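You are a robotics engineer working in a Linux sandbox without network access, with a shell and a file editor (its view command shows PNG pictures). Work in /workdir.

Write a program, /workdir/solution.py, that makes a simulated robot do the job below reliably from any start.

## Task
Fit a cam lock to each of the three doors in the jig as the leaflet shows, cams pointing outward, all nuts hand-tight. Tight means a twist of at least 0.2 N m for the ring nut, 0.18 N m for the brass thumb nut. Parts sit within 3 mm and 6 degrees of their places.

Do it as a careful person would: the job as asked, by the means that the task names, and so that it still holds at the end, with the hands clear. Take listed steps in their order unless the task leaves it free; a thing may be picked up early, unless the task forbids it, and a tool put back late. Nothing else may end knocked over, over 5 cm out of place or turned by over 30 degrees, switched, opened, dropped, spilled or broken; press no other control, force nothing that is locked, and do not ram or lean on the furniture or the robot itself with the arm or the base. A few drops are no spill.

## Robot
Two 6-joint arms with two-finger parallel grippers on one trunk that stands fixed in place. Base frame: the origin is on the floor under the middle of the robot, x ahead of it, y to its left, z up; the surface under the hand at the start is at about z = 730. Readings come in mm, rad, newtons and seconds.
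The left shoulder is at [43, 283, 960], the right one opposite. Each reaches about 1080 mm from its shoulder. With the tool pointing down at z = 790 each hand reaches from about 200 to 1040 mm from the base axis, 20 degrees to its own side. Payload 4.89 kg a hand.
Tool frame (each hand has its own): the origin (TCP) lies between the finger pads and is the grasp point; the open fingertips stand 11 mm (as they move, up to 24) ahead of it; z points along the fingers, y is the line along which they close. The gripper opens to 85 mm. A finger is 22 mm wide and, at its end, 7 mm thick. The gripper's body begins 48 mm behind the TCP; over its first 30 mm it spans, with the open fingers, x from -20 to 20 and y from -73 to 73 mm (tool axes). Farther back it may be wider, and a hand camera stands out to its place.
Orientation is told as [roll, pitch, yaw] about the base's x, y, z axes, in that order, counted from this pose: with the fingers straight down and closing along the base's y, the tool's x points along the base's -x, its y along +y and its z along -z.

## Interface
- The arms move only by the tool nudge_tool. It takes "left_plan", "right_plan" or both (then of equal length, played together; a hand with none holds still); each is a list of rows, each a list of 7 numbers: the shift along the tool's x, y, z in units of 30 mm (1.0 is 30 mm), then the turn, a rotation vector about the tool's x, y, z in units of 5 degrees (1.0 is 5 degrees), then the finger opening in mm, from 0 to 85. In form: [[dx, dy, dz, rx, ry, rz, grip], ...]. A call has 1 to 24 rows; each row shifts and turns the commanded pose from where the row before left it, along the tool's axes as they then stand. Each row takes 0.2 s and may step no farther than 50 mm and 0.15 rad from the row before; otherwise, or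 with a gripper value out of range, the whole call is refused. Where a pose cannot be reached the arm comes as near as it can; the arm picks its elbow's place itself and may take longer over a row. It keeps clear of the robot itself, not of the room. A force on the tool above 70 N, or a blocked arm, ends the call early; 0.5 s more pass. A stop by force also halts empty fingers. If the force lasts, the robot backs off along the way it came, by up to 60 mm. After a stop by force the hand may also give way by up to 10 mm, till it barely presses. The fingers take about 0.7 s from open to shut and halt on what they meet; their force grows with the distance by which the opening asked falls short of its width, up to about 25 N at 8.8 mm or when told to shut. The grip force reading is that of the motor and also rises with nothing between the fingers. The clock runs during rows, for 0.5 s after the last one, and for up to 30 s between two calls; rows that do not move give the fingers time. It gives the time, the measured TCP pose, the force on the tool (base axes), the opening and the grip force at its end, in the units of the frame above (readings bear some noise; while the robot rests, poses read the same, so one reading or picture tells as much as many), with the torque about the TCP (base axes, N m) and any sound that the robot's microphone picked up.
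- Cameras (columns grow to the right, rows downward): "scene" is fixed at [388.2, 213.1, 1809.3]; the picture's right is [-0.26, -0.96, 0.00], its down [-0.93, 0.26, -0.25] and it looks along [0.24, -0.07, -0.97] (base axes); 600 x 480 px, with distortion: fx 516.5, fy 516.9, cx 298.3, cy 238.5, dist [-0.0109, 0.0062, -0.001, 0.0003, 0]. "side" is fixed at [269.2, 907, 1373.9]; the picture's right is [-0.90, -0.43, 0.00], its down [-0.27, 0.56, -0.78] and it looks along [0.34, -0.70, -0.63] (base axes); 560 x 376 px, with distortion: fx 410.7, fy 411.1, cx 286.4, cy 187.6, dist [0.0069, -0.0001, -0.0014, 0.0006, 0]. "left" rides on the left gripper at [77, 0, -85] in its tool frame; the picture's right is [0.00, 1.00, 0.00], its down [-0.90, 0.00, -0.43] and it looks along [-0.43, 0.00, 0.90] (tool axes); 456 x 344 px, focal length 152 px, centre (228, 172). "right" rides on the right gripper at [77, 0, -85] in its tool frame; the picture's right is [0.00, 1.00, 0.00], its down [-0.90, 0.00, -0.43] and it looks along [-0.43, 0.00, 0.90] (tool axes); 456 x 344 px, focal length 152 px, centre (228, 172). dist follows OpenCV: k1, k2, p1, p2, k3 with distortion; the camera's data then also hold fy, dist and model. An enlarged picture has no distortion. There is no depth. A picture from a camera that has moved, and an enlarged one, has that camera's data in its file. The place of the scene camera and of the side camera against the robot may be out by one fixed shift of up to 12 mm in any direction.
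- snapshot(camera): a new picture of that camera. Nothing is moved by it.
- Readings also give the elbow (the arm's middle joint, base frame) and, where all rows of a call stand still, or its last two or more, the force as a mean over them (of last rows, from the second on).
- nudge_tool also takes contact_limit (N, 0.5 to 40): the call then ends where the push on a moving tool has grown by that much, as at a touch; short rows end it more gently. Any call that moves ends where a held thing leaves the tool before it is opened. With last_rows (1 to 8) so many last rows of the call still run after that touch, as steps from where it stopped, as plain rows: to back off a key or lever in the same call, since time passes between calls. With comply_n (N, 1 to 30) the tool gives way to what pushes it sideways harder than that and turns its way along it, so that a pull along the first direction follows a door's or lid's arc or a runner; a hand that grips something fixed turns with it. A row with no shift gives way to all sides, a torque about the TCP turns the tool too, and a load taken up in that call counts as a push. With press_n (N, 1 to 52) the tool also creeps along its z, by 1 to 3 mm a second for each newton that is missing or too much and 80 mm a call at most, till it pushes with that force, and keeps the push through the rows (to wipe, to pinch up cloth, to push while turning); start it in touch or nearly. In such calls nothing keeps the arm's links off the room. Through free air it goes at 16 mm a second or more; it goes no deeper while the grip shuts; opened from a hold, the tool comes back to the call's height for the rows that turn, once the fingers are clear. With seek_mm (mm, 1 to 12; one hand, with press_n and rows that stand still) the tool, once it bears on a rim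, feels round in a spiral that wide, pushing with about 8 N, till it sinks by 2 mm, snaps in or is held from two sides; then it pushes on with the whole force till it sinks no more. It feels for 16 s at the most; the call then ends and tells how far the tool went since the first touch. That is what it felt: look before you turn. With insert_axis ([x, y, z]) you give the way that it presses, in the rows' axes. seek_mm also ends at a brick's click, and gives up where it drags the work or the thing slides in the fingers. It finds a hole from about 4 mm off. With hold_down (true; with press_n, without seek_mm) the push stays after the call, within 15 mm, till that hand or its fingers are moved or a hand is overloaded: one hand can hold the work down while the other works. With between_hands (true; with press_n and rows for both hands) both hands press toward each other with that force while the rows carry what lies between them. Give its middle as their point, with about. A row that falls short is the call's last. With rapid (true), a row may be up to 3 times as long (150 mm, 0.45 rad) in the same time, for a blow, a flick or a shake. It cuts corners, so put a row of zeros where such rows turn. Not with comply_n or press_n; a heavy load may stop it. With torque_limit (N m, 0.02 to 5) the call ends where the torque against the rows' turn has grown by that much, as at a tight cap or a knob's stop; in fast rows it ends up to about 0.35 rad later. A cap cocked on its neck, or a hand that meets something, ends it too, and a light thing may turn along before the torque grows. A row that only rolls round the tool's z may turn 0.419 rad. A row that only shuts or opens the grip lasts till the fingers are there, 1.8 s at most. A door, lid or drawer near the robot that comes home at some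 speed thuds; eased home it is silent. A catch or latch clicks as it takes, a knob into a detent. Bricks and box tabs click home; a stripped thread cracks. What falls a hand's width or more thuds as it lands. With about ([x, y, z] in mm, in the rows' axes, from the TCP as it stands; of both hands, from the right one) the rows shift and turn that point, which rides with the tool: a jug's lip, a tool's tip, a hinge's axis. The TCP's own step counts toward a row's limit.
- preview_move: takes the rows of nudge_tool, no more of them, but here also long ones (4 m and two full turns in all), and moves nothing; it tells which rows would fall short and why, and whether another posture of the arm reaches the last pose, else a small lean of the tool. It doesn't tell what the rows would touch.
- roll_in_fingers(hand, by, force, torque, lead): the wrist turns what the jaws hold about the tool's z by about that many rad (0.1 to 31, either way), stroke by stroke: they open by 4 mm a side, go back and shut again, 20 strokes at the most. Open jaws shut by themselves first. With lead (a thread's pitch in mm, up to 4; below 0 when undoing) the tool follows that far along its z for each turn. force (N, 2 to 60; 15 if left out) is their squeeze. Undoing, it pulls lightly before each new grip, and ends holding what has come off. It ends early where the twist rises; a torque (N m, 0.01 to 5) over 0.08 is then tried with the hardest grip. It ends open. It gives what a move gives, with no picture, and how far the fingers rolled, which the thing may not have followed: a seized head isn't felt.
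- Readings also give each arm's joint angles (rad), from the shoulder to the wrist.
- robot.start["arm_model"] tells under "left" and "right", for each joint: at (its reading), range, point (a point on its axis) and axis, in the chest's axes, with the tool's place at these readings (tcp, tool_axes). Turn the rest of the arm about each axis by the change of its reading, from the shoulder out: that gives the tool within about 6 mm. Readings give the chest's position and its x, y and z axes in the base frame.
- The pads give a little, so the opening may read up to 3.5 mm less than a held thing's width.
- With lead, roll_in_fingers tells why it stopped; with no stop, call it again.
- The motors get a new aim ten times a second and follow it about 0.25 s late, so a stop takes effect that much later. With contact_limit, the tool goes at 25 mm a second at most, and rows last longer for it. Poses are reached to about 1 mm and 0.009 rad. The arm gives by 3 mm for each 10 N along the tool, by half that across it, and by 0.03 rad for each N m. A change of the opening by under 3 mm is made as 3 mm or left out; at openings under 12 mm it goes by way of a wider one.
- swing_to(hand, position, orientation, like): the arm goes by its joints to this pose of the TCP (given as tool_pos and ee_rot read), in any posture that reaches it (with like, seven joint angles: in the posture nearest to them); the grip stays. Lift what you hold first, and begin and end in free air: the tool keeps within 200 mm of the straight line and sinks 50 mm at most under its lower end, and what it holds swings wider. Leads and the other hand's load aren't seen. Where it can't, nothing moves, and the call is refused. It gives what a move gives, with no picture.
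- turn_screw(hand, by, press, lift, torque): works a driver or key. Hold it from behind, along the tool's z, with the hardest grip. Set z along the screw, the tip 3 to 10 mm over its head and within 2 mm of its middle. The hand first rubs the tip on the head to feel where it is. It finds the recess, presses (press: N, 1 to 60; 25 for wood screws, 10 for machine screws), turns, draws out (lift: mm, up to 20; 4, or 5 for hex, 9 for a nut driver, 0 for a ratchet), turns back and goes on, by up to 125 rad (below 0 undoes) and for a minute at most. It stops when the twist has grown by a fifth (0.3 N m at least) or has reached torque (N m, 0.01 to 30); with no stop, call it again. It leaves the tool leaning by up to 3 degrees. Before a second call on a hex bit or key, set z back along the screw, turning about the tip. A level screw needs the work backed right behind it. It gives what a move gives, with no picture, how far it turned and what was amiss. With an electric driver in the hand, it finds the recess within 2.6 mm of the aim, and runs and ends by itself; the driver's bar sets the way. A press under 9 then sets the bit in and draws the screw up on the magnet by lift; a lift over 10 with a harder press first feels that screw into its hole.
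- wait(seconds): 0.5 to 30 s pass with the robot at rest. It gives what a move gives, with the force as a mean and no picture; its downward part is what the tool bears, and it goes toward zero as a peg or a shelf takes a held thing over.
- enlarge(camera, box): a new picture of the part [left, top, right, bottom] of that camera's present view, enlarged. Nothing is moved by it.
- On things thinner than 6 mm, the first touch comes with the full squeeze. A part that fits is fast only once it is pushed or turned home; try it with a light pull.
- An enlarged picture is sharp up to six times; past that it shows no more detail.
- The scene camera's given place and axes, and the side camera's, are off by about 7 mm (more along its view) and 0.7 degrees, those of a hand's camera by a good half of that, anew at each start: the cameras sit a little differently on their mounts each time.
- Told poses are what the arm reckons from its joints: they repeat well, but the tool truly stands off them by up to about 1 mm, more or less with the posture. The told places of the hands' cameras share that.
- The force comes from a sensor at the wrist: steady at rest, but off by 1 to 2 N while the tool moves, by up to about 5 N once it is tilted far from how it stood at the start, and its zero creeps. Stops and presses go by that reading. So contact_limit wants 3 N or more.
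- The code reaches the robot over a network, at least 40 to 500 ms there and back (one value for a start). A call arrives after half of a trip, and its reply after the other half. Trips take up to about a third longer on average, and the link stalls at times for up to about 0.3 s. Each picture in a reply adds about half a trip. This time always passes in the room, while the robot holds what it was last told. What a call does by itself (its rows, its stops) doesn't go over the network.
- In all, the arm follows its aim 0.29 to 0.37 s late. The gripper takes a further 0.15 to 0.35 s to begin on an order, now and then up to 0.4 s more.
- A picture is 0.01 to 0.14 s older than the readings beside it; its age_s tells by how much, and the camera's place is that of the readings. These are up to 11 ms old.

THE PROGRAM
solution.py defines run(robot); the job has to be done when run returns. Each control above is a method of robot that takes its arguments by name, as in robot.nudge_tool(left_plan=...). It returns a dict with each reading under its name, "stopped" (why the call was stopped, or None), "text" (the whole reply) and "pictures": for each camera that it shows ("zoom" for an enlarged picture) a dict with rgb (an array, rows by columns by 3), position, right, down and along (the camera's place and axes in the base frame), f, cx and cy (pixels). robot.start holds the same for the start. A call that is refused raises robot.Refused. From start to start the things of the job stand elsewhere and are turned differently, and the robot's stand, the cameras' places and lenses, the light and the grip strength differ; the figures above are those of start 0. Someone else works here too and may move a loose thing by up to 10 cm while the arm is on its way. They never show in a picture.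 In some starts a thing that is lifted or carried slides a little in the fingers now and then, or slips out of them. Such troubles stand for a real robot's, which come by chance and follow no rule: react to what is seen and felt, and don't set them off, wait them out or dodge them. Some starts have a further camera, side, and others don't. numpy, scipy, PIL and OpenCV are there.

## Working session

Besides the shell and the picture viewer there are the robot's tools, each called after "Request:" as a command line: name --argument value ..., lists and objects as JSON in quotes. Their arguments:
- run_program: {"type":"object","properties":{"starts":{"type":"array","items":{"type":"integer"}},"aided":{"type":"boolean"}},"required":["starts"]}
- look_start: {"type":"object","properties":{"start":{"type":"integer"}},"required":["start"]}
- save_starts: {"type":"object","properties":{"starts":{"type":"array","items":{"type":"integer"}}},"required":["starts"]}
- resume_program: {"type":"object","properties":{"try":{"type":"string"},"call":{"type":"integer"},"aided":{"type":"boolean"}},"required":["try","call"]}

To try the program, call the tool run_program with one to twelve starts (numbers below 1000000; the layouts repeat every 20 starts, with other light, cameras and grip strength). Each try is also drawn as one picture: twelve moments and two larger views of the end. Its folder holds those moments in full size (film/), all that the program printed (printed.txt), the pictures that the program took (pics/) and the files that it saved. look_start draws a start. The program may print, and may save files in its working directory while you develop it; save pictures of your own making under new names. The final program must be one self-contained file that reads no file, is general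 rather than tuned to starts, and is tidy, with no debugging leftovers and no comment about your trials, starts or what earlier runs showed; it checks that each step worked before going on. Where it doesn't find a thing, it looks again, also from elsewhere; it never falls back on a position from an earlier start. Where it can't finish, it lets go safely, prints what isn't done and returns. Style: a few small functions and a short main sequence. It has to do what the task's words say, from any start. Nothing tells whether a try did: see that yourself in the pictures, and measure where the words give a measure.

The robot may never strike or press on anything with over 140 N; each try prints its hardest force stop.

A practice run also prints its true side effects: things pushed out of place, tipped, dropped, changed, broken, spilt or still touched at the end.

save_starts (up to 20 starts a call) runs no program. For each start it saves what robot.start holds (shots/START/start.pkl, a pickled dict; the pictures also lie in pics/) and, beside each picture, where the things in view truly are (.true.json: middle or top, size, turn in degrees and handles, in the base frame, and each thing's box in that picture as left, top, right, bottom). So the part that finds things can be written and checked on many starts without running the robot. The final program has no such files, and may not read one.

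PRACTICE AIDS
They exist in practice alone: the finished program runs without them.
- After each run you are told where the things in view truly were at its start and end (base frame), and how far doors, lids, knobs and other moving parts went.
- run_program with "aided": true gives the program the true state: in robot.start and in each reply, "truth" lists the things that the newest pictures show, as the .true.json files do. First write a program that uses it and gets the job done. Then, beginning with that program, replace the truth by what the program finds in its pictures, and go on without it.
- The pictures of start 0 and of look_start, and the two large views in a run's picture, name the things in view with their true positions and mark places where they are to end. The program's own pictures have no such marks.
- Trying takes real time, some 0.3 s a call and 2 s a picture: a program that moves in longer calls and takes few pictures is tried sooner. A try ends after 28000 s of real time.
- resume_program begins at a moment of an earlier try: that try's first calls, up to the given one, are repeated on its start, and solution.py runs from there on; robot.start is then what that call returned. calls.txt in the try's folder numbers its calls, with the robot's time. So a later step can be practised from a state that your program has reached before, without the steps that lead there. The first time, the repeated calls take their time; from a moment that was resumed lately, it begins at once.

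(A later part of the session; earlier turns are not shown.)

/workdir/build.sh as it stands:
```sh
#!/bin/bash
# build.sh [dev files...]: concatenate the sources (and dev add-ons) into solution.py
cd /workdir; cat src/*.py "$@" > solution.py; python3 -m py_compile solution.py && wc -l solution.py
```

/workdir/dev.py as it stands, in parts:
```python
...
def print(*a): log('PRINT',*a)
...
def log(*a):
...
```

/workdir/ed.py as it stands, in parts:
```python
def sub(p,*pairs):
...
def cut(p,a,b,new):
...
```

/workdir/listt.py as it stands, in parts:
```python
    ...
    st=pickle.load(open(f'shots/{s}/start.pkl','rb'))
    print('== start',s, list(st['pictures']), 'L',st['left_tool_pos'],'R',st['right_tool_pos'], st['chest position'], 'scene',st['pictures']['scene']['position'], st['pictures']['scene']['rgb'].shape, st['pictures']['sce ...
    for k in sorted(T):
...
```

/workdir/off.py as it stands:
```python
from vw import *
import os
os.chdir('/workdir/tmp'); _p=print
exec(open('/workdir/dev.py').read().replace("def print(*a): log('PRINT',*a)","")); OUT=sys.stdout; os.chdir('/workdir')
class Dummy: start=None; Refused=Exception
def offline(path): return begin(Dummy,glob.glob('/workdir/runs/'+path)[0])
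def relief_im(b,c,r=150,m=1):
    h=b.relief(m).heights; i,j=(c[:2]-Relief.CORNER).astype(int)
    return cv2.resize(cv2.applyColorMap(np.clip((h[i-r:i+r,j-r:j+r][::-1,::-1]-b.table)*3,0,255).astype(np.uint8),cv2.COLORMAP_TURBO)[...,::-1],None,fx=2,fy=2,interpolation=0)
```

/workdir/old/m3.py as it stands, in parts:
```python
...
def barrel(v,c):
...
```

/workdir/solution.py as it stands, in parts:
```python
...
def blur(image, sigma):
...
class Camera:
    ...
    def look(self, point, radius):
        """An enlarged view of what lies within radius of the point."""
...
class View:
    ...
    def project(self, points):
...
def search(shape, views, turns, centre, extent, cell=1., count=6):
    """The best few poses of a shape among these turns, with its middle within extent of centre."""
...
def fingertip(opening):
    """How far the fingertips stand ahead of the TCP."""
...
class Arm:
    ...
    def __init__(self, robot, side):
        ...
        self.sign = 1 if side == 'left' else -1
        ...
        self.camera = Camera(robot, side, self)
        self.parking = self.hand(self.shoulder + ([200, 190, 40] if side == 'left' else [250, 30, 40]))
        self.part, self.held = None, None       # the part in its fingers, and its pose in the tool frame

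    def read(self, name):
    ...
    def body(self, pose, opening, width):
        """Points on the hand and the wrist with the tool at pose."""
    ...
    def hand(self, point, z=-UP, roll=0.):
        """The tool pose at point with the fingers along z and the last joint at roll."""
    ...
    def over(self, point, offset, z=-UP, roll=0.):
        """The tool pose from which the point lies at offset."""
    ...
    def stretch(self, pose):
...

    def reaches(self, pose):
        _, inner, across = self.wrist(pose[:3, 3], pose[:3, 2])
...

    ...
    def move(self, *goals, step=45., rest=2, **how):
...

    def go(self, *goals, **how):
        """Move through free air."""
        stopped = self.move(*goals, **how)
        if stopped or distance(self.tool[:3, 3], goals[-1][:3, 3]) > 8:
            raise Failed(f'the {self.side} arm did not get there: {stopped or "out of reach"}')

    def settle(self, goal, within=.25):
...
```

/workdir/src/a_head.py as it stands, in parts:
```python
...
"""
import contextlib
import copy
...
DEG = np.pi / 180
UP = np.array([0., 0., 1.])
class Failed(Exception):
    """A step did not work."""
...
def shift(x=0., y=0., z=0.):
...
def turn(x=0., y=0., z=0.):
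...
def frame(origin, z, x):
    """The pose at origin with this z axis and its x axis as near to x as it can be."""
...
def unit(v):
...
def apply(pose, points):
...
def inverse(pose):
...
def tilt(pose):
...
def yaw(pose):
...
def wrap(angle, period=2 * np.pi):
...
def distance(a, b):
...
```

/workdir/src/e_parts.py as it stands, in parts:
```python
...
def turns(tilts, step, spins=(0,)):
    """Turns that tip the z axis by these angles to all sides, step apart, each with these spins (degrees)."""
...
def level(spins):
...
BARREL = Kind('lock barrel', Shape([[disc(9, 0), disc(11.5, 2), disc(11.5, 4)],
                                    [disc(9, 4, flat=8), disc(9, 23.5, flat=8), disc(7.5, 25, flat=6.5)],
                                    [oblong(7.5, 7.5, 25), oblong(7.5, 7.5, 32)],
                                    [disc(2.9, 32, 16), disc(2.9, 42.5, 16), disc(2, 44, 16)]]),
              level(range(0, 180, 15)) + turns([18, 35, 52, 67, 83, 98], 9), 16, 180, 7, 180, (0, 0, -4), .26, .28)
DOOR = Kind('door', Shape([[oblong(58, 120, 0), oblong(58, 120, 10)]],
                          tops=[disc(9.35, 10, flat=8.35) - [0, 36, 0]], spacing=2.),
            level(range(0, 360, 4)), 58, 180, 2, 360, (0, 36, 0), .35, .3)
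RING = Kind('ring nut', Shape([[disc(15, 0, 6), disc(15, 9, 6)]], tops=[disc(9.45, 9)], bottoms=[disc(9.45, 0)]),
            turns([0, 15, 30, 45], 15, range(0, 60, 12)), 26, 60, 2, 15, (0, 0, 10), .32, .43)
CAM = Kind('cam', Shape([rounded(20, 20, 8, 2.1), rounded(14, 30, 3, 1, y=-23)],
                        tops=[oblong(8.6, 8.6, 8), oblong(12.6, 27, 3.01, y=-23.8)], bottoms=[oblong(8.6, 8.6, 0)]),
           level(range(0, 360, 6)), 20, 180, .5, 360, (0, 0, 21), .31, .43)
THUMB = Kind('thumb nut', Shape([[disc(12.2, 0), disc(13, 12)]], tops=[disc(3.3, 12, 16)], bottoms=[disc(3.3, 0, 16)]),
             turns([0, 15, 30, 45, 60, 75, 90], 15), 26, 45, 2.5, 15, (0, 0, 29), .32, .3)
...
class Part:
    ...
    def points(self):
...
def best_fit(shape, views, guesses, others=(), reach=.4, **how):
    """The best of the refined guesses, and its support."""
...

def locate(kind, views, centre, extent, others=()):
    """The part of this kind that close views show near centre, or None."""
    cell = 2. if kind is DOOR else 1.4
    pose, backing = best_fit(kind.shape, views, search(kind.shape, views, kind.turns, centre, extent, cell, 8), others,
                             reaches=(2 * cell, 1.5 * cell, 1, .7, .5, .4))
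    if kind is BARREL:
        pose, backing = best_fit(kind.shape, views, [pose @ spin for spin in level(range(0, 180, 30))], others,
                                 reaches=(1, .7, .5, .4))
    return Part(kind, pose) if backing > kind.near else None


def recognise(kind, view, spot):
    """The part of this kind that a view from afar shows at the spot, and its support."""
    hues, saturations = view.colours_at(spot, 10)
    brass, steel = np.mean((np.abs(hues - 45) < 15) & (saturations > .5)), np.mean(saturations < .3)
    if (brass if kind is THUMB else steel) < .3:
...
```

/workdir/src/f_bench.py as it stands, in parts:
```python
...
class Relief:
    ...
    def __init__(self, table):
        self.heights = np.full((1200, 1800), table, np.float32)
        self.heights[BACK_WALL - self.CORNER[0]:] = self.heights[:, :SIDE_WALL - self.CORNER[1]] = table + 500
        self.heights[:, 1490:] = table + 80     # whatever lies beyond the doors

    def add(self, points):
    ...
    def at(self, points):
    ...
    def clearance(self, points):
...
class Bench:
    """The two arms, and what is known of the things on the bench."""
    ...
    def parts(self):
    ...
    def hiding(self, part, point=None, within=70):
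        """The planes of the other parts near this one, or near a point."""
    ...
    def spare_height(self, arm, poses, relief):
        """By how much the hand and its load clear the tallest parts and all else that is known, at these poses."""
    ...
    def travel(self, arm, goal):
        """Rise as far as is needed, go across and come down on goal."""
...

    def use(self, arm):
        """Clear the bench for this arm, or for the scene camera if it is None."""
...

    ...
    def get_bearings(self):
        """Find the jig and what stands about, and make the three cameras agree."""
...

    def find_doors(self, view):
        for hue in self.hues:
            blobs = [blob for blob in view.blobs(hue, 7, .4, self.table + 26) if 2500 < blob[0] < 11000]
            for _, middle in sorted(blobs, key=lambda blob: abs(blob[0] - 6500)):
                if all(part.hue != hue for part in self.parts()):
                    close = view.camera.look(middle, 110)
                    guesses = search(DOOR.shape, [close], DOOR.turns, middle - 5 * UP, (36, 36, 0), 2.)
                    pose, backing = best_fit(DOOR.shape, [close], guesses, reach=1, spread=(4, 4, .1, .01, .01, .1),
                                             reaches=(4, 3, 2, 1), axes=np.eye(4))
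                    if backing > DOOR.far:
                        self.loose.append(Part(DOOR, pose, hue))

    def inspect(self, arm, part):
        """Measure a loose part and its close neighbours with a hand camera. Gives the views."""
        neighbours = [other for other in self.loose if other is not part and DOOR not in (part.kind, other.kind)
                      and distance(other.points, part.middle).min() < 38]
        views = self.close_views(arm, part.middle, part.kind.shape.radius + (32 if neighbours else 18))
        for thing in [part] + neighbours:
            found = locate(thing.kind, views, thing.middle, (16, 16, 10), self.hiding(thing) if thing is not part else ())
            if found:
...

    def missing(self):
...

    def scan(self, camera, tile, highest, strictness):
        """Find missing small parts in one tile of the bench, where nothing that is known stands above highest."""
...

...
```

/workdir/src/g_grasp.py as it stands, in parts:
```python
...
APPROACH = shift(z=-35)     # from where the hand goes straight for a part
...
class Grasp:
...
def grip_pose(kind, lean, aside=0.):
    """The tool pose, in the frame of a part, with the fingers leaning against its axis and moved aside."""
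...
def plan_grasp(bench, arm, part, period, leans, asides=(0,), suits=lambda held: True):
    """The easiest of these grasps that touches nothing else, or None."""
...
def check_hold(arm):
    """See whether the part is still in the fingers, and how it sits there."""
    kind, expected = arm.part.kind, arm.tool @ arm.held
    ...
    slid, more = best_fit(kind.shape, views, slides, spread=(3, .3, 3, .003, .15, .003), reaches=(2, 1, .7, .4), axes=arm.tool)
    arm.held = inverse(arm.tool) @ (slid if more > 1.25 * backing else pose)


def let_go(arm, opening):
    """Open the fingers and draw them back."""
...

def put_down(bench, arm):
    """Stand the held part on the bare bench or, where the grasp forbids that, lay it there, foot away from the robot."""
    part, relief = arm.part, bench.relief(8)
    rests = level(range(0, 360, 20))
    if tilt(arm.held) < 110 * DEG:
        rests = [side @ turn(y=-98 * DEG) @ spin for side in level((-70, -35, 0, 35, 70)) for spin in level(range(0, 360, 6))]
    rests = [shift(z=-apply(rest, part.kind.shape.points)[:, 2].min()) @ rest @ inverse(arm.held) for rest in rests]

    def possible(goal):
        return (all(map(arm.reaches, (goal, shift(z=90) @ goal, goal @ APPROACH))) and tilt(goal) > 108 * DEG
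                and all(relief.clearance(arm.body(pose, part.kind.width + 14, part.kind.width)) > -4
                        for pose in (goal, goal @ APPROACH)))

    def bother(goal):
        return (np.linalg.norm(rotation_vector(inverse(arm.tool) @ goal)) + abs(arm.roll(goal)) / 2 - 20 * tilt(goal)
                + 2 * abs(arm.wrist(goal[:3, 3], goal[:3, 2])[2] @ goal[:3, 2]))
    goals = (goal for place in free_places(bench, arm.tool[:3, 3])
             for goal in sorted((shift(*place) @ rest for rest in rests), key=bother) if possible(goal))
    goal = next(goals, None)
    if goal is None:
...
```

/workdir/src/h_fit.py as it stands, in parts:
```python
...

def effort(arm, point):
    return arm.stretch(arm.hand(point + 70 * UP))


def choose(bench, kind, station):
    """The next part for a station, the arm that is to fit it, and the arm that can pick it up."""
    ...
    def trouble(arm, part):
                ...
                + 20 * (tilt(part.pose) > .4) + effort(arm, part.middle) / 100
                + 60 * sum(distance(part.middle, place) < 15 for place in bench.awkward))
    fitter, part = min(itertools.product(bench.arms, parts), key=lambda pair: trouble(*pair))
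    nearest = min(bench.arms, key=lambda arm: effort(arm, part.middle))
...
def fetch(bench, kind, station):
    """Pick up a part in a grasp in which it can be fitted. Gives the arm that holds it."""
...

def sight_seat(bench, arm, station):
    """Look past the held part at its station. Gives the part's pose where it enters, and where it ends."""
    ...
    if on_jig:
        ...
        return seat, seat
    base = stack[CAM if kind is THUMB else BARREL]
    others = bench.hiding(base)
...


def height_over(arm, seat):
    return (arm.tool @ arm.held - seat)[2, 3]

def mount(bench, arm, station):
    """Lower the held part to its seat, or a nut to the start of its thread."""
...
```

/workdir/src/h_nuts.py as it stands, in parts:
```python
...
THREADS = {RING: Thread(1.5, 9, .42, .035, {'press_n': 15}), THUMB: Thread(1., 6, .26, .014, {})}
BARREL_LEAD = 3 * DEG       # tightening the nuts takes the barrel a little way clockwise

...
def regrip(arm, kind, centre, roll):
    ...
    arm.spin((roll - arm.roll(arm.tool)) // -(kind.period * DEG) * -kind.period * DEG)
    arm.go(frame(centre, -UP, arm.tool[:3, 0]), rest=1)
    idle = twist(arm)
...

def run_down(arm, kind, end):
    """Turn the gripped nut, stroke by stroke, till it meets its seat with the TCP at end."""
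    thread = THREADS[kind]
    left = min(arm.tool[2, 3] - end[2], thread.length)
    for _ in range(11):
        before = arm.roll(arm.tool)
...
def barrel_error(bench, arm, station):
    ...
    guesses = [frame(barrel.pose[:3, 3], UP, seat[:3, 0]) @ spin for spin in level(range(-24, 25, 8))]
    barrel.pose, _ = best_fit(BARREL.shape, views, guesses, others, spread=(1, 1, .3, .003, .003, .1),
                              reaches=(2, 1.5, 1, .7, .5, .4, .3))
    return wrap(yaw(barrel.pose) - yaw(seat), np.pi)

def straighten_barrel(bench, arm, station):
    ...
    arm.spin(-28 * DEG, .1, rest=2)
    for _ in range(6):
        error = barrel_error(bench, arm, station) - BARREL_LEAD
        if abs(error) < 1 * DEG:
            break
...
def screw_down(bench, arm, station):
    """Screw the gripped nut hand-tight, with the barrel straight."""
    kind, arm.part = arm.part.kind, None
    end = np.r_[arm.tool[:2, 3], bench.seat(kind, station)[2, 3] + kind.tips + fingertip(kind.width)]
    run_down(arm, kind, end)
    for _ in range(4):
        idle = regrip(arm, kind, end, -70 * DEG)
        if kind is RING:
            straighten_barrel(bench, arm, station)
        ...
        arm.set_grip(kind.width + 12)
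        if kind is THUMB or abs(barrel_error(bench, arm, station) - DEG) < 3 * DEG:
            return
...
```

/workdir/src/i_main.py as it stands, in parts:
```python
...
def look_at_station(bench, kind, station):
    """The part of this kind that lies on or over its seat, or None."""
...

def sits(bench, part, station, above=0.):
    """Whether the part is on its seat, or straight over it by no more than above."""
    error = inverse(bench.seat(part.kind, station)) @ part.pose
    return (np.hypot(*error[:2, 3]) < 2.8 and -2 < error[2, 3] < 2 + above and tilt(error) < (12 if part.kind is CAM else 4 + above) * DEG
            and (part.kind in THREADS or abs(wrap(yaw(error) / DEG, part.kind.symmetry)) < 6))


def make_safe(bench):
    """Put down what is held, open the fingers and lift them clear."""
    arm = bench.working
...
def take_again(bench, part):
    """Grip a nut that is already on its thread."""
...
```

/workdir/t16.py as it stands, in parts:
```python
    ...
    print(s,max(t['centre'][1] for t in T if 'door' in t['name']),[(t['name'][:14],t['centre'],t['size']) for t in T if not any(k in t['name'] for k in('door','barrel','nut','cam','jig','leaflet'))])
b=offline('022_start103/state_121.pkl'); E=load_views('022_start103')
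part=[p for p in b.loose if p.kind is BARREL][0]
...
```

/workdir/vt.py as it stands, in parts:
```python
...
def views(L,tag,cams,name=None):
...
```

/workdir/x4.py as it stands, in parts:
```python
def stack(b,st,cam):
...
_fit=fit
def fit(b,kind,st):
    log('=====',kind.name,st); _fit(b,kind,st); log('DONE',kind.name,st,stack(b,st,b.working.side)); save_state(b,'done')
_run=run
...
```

```bash
cd /workdir; cat ed.py; cat > e1.py <<'EOF'
from ed import *
sub('src/d_arm.py',"([200, 190, 40] if side == 'left' else [250, 30, 40])","([200, 190, 240] if side == 'left' else [250, 30, 240])",
'''        stopped = self.move(*goals, **how)
        if stopped or distance(self.tool[:3, 3], goals[-1][:3, 3]) > 8:
            raise Failed(f'the {self.side} arm did not get there: {stopped or "out of reach"}')
''','''        for way in (goals, goals[-1:]):
            stopped = self.move(*way)
            if stopped:
                raise Failed(f'the {self.side} arm was {stopped.split(";")[0]}')
            if distance(self.tool[:3, 3], goals[-1][:3, 3]) < 8:
                return
        raise Failed(f'the {self.side} arm did not get there')
''',"def go(self, *goals, **how):","def go(self, *goals):")
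sub('src/e_parts.py',"(0, 0, -4), .26, .28)","(0, 0, -4), .22, .28)","turns([0, 15, 30, 45], 15, range(0, 60, 12))","turns([0, 15, 30, 45, 90], 15, range(0, 60, 12))")
cut('src/e_parts.py','def locate(','def recognise(','''def locate(kind, views, centre, extent, others=()):
    """The part of this kind that close views show near centre, or None."""
    cell = 2. if kind is DOOR else 1.4
    guesses = search(kind.shape, views, kind.turns, centre, extent, cell, 8)
    if kind in (DOOR, CAM):     # it may have fallen on something
        tipped = [tip @ turn(z=yaw(guess) + spin) for tip in turns([10, 20, 30], 10) for guess in guesses[:1] for spin in (0, np.pi)]
        guesses += search(kind.shape, views, tipped, centre, extent, cell, 3)
    pose, backing = best_fit(kind.shape, views, guesses, others, reaches=(2 * cell, 1.5 * cell, 1, .7, .5, .4))
    if kind is BARREL:
        pose, backing = best_fit(kind.shape, views, [pose @ spin for spin in level(range(0, 180, 30))], others,
                                 reaches=(1, .7, .5, .4))
    return Part(kind, pose) if backing > kind.near else None


''')
open('src/e_parts.py','a').write('''

def square_turn(view, pose):
    """By how much a barrel's square is turned from this pose: the turn at which its edges run most crisply along it."""
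    grey, eye = blur(view.rgb.mean(2), .8), unit(view.pose[:2, 3] - pose[:2, 3])
    strips = np.stack(np.meshgrid(np.arange(3.2, 4.8, .05), np.arange(-2.9, 2.9, .1), (25, 32), indexing='ij'), -1)

    def crispness(side):
        pixels = np.moveaxis(view.project(apply(side, strips)), -1, 0)
        return (np.diff(ndimage.map_coordinates(grey, pixels[::-1], order=1).mean(1), axis=0) ** 2).sum()
    sides = [side for side in pose @ level(range(0, 360, 90)) if side[:2, 0] @ eye > .55]
    return max(np.arange(-8, 8, .25) * DEG, key=lambda angle: sum(crispness(side @ turn(z=angle)) for side in sides))
''')
sub('src/f_bench.py',"        self.heights[:, 1490:] = table + 80     # whatever lies beyond the doors\n","",
"self.heights = np.full((1200, 1800)","self.heights = np.full((1200, 1800)",
"found = locate(thing.kind, views, thing.middle, (16, 16, 10),","found = locate(thing.kind, views, thing.middle, (20, 20, 14),",
'''    def use(self, arm):''','''    def nearest(self, point):
        return min(self.arms, key=lambda arm: arm.effort(point))

    def use(self, arm):''')
cut('src/f_bench.py','    def find_doors(','    def inspect(','''    def find_doors(self, view):
        """Note the missing doors that the view shows plainly. Gives the doubtful ones, each with its credit."""
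        doubtful = []
        for hue in self.hues:
            blobs = [blob for blob in view.blobs(hue, 7, .4, self.table + 26) if 2500 < blob[0] < 11000]
            for _, middle in sorted(blobs, key=lambda blob: abs(blob[0] - 6500)):
                if all(part.hue != hue for part in self.parts()):
                    close = view.camera.look(middle, 110)
                    guesses = search(DOOR.shape, [close], DOOR.turns, middle - 5 * UP, (36, 36, 0), 2.)
                    pose, backing = best_fit(DOOR.shape, [close], guesses, reach=1, spread=(4, 4, .1, .01, .01, .1),
                                             reaches=(4, 3, 2, 1), axes=np.eye(4))
                    if backing > DOOR.far:
                        self.adopt(Part(DOOR, pose, hue))
                    else:
                        doubtful.append((1 + backing, Part(DOOR, shift(z=14) @ pose, hue)))
        return doubtful

''')
s=open('src/f_bench.py').read(); s=s[:s.index('    def scan(')]+'''    def adopt(self, part):
        """Note a loose part if such a one is missing and no other is in its place. Tells whether it did."""
        rivals = [other for other in self.parts() if distance(part.middle, other.middle) < 18 or (part.hue and other.hue == part.hue)]
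        if rivals or part.kind not in self.missing():
            return False
        self.loose.append(part)
        return True

    def scan(self, camera, tile):
        """Note the missing small parts that one tile shows plainly. Gives the doubtful ones, each with its credit."""
        view, relief, around, doubtful = camera.look(tile, 130), self.relief(), self.relief(8), []
        spots = [spot for spot in view.spots(tile) if np.abs(spot - tile).max() < 80 and around.at(spot) < self.table + 70]
        for kind in [kind for kind in self.missing() if kind is not DOOR]:
            small = [part for part in self.parts() if part.kind is not DOOR]
            found = [(*recognise(kind, view, spot), spot) for spot in spots
                     if all(distance(spot[:2], part.points[:, :2]).min() > 9 for part in small)]
            for part, backing, spot in sorted(found, key=lambda fit: -fit[1]):
                if backing > .65 * kind.far:
                    ground = max(np.median(relief.at(part.points)), self.table + 8)
                    ray = part.middle - view.pose[:3, 3]
                    part.pose = shift(*ray / ray[2] * (ground - part.points[:, 2].min())) @ part.pose
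                    misses = sum(distance(part.middle, place) < 22 for place in self.empty)
                    if backing > kind.far and not misses and around.at(spot) < self.table + 19:
                        self.adopt(part)
                    else:
                        doubtful.append((backing / kind.far * .8 ** misses, part))
        return doubtful

    def verify(self, doubtful):
        """Take a close look at the likeliest of these finds, as long as parts of their kind are missing."""
        likeliest = [part for _, part in sorted(doubtful, key=lambda find: -find[0])]
        for part in itertools.islice(filter(self.adopt, likeliest), 8):
            try:
                self.inspect(self.nearest(part.middle), part)
            except Failed:
                self.loose = [other for other in self.loose if other is not part]

    def survey(self, known=()):
        """Find the loose parts with the scene camera, and any that are still missing with the hand cameras."""
        self.use(None)
        self.loose = list(known)
        doubtful = self.find_doors(self.scene.look(self.jig[:3, 3], 2000))
        tiles = np.array(list(itertools.product(range(400, 1000, 150), range(-420, 700, 150), [self.table + 15])))
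        tiles = sorted(tiles, key=lambda tile: distance(tile[:2], [650, self.jig[1, 3] - 270]))
        for tile in tiles:
            if set(self.missing()) - {DOOR}:
                doubtful += self.scan(self.scene, tile)
        self.verify(doubtful)
        doubtful = []
        for tile in tiles[::-1] if DOOR in self.missing() else tiles:
            arm = self.nearest(tile)
            lookout = arm.over(tile, (0, 0, 160))
            if self.missing() and arm.reaches(lookout) and self.spare_height(arm, [lookout], self.relief(8)) > 0:
                self.use(arm)
                self.travel(arm, lookout)
                doubtful += self.find_doors(arm.camera.look(tile, 300)) + self.scan(arm.camera, tile)
        self.verify(doubtful)
'''
open('src/f_bench.py','w').write(s)
sub('src/d_arm.py','''    def reaches(self, pose):''','''    def effort(self, point):
        """How far the arm has to stretch to work at the point."""
        return self.stretch(self.hand(point + 70 * UP))

    def reaches(self, pose):''')
import re
for f in ('h_fit','i_main'):
    s=open(f'src/{f}.py').read()
    s=s.replace('''def effort(arm, point):
    return arm.stretch(arm.hand(point + 70 * UP))


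''','')
    s=re.sub(r'effort\((arm|fitter|picker|bench\.arms\[0\]), ',r'\1.effort(',s); open(f'src/{f}.py','w').write(s)
sub('src/h_fit.py','''    nearest = min(bench.arms, key=lambda arm: arm.effort(part.middle))
    return part, fitter, fitter if fitter.effort(part.middle) < 780 else nearest''','''    return part, fitter, fitter if fitter.effort(part.middle) < 780 else bench.nearest(part.middle)''',
'''                + 60 * sum(distance(part.middle, place) < 15 for place in bench.awkward))''','''                + 60 * sum(distance(part.middle, place) < 15 for place in bench.awkward)
                - 50 * (distance(part.middle, seat) < 70))''')
cut('src/h_fit.py','    base = stack[CAM','def height_over','''    barrel = stack[BARREL]
    barrel.pose, backing = best_fit(BARREL.shape, views, [barrel.pose], bench.hiding(barrel), spread=(1, 1, .5, .01, .01, .05),
                                    reaches=(2, 1.5, 1, .7, .5, .4))
    if kind is DOOR and not (backing > BARREL.near and sits(bench, barrel, station)):
        del stack[BARREL]
        raise Failed('the lock barrel is not as it was put')
    entry = shift(*(apply(barrel.pose, 32 * UP) - pocket[:3, 3])[:2]) @ bench.seat(kind, station)
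    if kind is CAM:
        entry = entry @ turn(z=wrap(yaw(barrel.pose) - yaw(entry), np.pi) / 2)
    return entry, seat if kind is DOOR else entry


''')
sub('src/g_grasp.py','''    """See whether the part is still in the fingers, and how it sits there."""''','''    """See that the part is still in the fingers as it was gripped, and just how it sits there."""''',
'''    arm.held = inverse(arm.tool) @ (slid if more > 1.25 * backing else pose)
''','''    if more > 1.3 * backing:
        arm.held = inverse(arm.tool) @ slid
        raise Failed(f'the {kind.name} has slid in the fingers')
    arm.held = inverse(arm.tool) @ pose
''')
cut('src/g_grasp.py','def put_down(','    def bother(','''def put_down(bench, arm):
    """Stand the held part on the bare bench or, where the grasp forbids that, lay it so that it can be stood up next."""
    part, relief, lying = arm.part, bench.relief(8), tilt(arm.held) < 110 * DEG
    rests = level(range(0, 360, 20))
    if lying:
        rests = [side @ turn(y=-98 * DEG) @ spin for side in level(range(0, 360, 30)) for spin in level(range(0, 360, 6))]
    rests = [shift(z=-apply(rest, part.kind.shape.points)[:, 2].min()) @ rest @ inverse(arm.held) for rest in rests]
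    rests = [rest for rest in rests if tilt(rest) > (160 if lying else 108) * DEG] or rests

    def possible(goal):
        placed, tools = goal @ arm.held, [goal]
        if lying:
            tools.append(frame(apply(placed, 25 * UP) + 20 * UP, -.7 * placed[:3, 2] - UP, UP))
        return (all(arm.reaches(pose) for tool in tools for pose in (tool, shift(z=90) @ tool, tool @ APPROACH))
                and tilt(goal) > 108 * DEG and relief.clearance(apply(placed, part.kind.shape.points)) > -4
                and all(relief.clearance(arm.body(pose, part.kind.width + 14, part.kind.width)) > -4
                        for tool in tools for pose in (tool, tool @ APPROACH)))

''')
sub('src/h_nuts.py',"BARREL_LEAD = 3 * DEG ","BARREL_LEAD = 2 * DEG ",
"    arm.go(frame(centre, -UP, arm.tool[:3, 0]), rest=1)","    arm.go(frame(centre, -UP, arm.tool[:3, 0]))",
'''def run_down(arm, kind, end):
    """Turn the gripped nut, stroke by stroke, till it meets its seat with the TCP at end."""
    thread = THREADS[kind]
    left = min(arm.tool[2, 3] - end[2], thread.length)
''','''def run_down(arm, kind, end, left):
    """Turn the gripped nut, stroke by stroke, down what is left of its thread, till it meets its seat with the TCP at end."""
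    thread = THREADS[kind]
''',
'''    barrel.pose, _ = best_fit(BARREL.shape, views, guesses, others, spread=(1, 1, .3, .003, .003, .1),
                              reaches=(2, 1.5, 1, .7, .5, .4, .3))
''','''    pose, _ = best_fit(BARREL.shape, views, guesses, others, spread=(1, 1, .3, .003, .003, .1), reaches=(2, 1.5, 1, .7, .5, .4))
    barrel.pose = pose @ turn(z=square_turn(views[0], pose))
''',"    for _ in range(6):\n        error","    for _ in range(5):\n        error","abs(error) < 1 * DEG","abs(error) < 1.2 * DEG",
'''    kind, arm.part = arm.part.kind, None
    end = np.r_[arm.tool[:2, 3], bench.seat(kind, station)[2, 3] + kind.tips + fingertip(kind.width)]
    run_down(arm, kind, end)
    for _ in range(4):
''','''    kind, arm.part = arm.part.kind, None
    seat = bench.seat(kind, station)
    end = np.r_[arm.tool[:2, 3], seat[2, 3] + kind.tips + fingertip(kind.width)]
    run_down(arm, kind, end, min(height_over(arm, seat), THREADS[kind].length))
    for leeway in (2.5, 3, 3.5, 4, 4.5):
''',"- DEG) < 3 * DEG:","- DEG) < leeway * DEG:")
s=open('src/i_main.py').read()
i,j=s.index('def sits('),s.index('def make_safe(')
s=s[:i]+s[j:]
s=s[:s.index('def fit(')]+'''def recover(bench, kind, station):
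    """After a mishap, see where things are. Gives the part if it has come to its seat, or a nut to its thread."""
    make_safe(bench)
    part = look_at_station(bench, kind, station)
    if part and sits(bench, part, station, THREADS[kind].length if kind in THREADS else 0):
        return part
    bench.survey([part] if part else [])
    return None


def fit(bench, kind, station, begun):
    """Bring a part of this kind to its seat, or go on with the one that is begun, and see that it is there."""
    if not begun:
        mount(bench, fetch(bench, kind, station), station)
    elif kind in THREADS:
        take_again(bench, begun)
    if kind in THREADS:
        screw_down(bench, bench.working, station)
    let_go(bench.working, kind.width + 12)
    part = look_at_station(bench, kind, station)
    if not (part and sits(bench, part, station)):
        raise Failed(f'the {kind.name} is not on its seat')
    bench.fitted[station][kind] = part


def undone(bench, stations=range(3)):
    """The steps that remain, in the order of the leaflet."""
    return [(kind, station) for kind in (BARREL, DOOR, RING, CAM, THUMB) for station in stations
            if kind not in bench.fitted[station]]


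def assemble(bench):
    """Take the steps in turn, and try again where one goes wrong."""
    stations = sorted(range(3), key=lambda station: -bench.arms[0].effort(bench.seat(BARREL, station)[:3, 3]))
    mishaps, troubled = collections.Counter(), False
    while undone(bench):
        step = undone(bench, stations)[0]
        try:
            fit(bench, *step, recover(bench, *step) if troubled else None)
            troubled = False
        except Failed as trouble:
            mishaps[step], troubled = mishaps[step] + 1, True
            if mishaps[step] == 12:
                raise
            print(f'Trying again: {trouble}.')


def run(robot):
    bench = Bench(robot)
    try:
        bench.get_bearings()
        assemble(bench)
        bench.use(None)
        print('All three locks are fitted.')
    except (Failed, robot.Refused) as trouble:
        print(f'Stopped: {trouble}. Not done:', ', '.join(f'{kind.name} {station + 1}' for kind, station in undone(bench)))
        with contextlib.suppress(Failed, robot.Refused):
            make_safe(bench)
            bench.use(None)
'''
open('src/i_main.py','w').write(s)
sub('src/a_head.py','import contextlib','import collections\nimport contextlib')
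sub('src/h_fit.py','def sight_seat(','''def sits(bench, part, station, above=0.):
    """Whether the part is on its seat, or straight over it by no more than above."""
    kind, error = part.kind, inverse(bench.seat(part.kind, station)) @ part.pose
    return (np.hypot(*error[:2, 3]) < (3 if kind in (BARREL, DOOR) else 4) and -2 < error[2, 3] < 2 + above
            and tilt(error) < {BARREL: 4, DOOR: 4, CAM: 15}.get(kind, 8 + above) * DEG
            and (kind in THREADS or abs(wrap(yaw(error) / DEG, kind.symmetry)) < 6))


def sight_seat(''')
sub('x4.py',"def fit(b,kind,st):\n    log('=====',kind.name,st); _fit(b,kind,st);","def fit(b,kind,st,begun):\n    log('=====',kind.name,st,begun and 'begun'); _fit(b,kind,st,begun);")
EOF
python3 e1.py && ./build.sh dev.py x4.py; python3 -m pyflakes solution.py 2>/dev/null | head
```

```text
def sub(p,*pairs):
    p=p if '/' in p or p.startswith(('dev','x')) else 'src/'+p; s=open(p).read()
    for a,b in zip(pairs[::2],pairs[1::2]):
        assert s.count(a)==1,(p,s.count(a),a); s=s.replace(a,b)
    open(p,'w').write(s)
def cut(p,a,b,new):
    p='src/'+p; s=open(p).read(); i=s.index(a); j=s.index(b,i) if b else len(s)
    open(p,'w').write(s[:i]+new+s[j:])Traceback (most recent call last):
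  File "/workdir/e1.py", line 15, in <module>
    cut('src/e_parts.py','def locate(','def recognise(','''def locate(kind, views, centre, extent, others=()):
    ~~~^^^^^^^^^^^^^^^^^^^^^^^^^^^^^^^^^^^^^^^^^^^^^^^^^^^^^^^^^^^^^^^^^^^^^^^^^^^^^^^^^^^^^^^^^^^^^^^^^^^^^^^
        """The part of this kind that close views show near centre, or None."""
        ^^^^^^^^^^^^^^^^^^^^^^^^^^^^^^^^^^^^^^^^^^^^^^^^^^^^^^^^^^^^^^^^^^^^^^^
    ...<11 lines>...
    
    
    ''')
    ^^^^
  File "/workdir/ed.py", line 7, in cut
    p='src/'+p; s=open(p).read(); i=s.index(a); j=s.index(b,i) if b else len(s)
                  ~~~~^^^
FileNotFoundError: [Errno 2] No such file or directory: 'src/src/e_parts.py'
```

```bash
cd /workdir; sed -i "s#    p='src/'+p; s=open(p).read(); i=#    p=p if '/' in p else 'src/'+p; s=open(p).read(); i=#" ed.py; python3 - <<'EOF'
s=open('e1.py').read()
s='from ed import *\n'+s[s.index("cut('src/e_parts.py','def locate("):]
s=s.replace("(part.hue and other.hue == part.hue)","(part.kind is DOOR and other.hue == part.hue)").replace('''"self.heights = np.full((1200, 1800)","self.heights = np.full((1200, 1800)",\n''','')
open('e1.py','w').write(s)
EOF
python3 e1.py && ./build.sh dev.py x4.py
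cat > t22.py <<'EOF'
from off import *
import time
b=offline('022_start103/state_121.pkl')
part=[p for p in b.loose if p.kind is BARREL][0]; b.loose.remove(part)
for arm in b.arms:
  for lean in (96,-96,78):
    arm.part=part; arm.held=inverse(turn(z=-.3)@grip_pose(BARREL,lean))
    arm.reply=dict(arm.reply); arm.reply[arm.side+'_tool_pos']=[573,-260,780]; arm.reply[arm.side+'_ee_rot']=[0,0,.5]
    class Stop(Exception): pass
    def tr(arm,goal): G['goal']=shift(z=-16)@goal; raise Stop
    b.travel=tr; t=time.time()
    try: put_down(b,arm)
    except Stop: pass
    p=Part(BARREL,G['goal']@arm.held); print(arm.side,lean,'%.1fs'%(time.time()-t),p.middle,p.pose[:3,2],tilt(G['goal'])/DEG)
    plan_grasp(b,arm,p,10,range(-30,67,6),(0,4,7))
EOF
OMP_NUM_THREADS=1 python3 t22.py
```

```text
1488 solution.py
right 96 0.9s [ 561.13 -250.89  738.67] [-0.86 -0.5  -0.14] 177.84400630595158
121 0 plan right open 28 lean 66 slant 32 roll -31 tip [ 0.6  1.7 17.5]
right -96 0.9s [ 598.87 -229.11  738.67] [ 0.86  0.5  -0.14] 177.84400630595178
121 0 plan right open 28 lean 66 slant 32 roll 165 tip [-0.6 -1.7 17.5]
right 78 1.0s [ 561.13 -250.89  738.67] [-0.86 -0.5  -0.14] 159.98374065516688
121 0 plan right open 28 lean 66 slant 32 roll -31 tip [ 0.6  1.7 17.5]
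left 96 0.9s [ 561.13 -250.89  738.67] [-0.86 -0.5  -0.14] 177.84400630595158
121 0 plan left open 28 lean 66 slant 32 roll -83 tip [ 0.6  1.7 17.5]
left -96 0.9s [ 598.87 -229.11  738.67] [ 0.86  0.5  -0.14] 177.84400630595178
121 0 plan left open 28 lean 66 slant 32 roll 122 tip [-0.6 -1.7 17.5]
left 78 1.0s [ 561.13 -229.11  738.67] [-0.86  0.5  -0.14] 159.98374065516688
121 0 plan left open 28 lean 66 slant 32 roll -13 tip [ 0.6  1.7 17.5]
```

```bash
cd /workdir; python3 - <<'EOF'
from ed import *
sub('g_grasp.py',"    rests = [rest for rest in rests if tilt(rest) > (160 if lying else 108) * DEG] or rests\n","    rests = [rest for rest in rests if tilt(rest) > 108 * DEG]\n","and tilt(goal) > 108 * DEG and relief","and relief")
EOF
OMP_NUM_THREADS=1 python3 t22.py | tail -4; cat > rep.sh <<'EOF'
#!/bin/bash
# rep.sh RUN : the notable lines of each try
for d in /workdir/runs/$1*; do echo "== $(basename $d) $(tail -1 $d/calls.txt | cut -d' ' -f1-2)"; awk '/=====/{h=$4" "$5" "$6; next} /PRINT|Error|Trace|survey.*(missing \[.+\] |bad \[.+\])|thud|crack|blocked|out of reach/{print "["h"]", $0}' $d/out.txt | sed 's/; the commanded.*//; s/PRINT //; s/Trying again: //; s/(.* hand): //' | cut -c1-${2:-130} | head -${3:-12}
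grep END $d/out.txt | python3 -c "
import sys,re
print('  END',' | '.join(' '.join(m[0][0]+m[1][1:]+('' if m[0] in('ring','brass') else '/'+m[2])+m[3].strip() for m in sorted(re.findall(r'(\w+) z(\d+) y(\S+)( t\d+)?',l))) for l in sys.stdin))"; done
EOF
./rep.sh 022_start100; ./build.sh dev.py x4.py
```

```text
left -96 0.9s [ 598.87 -229.11  738.67] [ 0.86  0.5  -0.14] 177.84400630595178
121 0 plan left open 28 lean 66 slant 32 roll 122 tip [-0.6 -1.7 17.5]
left 78 0.9s [ 561.13 -229.11  738.67] [-0.86  0.5  -0.14] 159.98374065516688
121 0 plan left open 28 lean 66 slant 32 roll -13 tip [ 0.6  1.7 17.5]
== 022_start100 994 1924.1
[door 0 ] 249 450 the left arm did not get there: stopped in row 8 the held thing left the tool
[ring nut 2] 392 712 the ring nut is not on its seat.
[cam 0 ] 701 1275 the left arm did not get there: stopped in row 6 the held thing left the tool
[thumb nut 0] 991 1923 All three locks are fitted.
  END b68/3 b85 c75/2 d56/-1 r65 | b68/-3 b85 c75/-3 d56/-1 r65 | b68/0 b85 c75/0 d56/-1 r65
1488 solution.py
```

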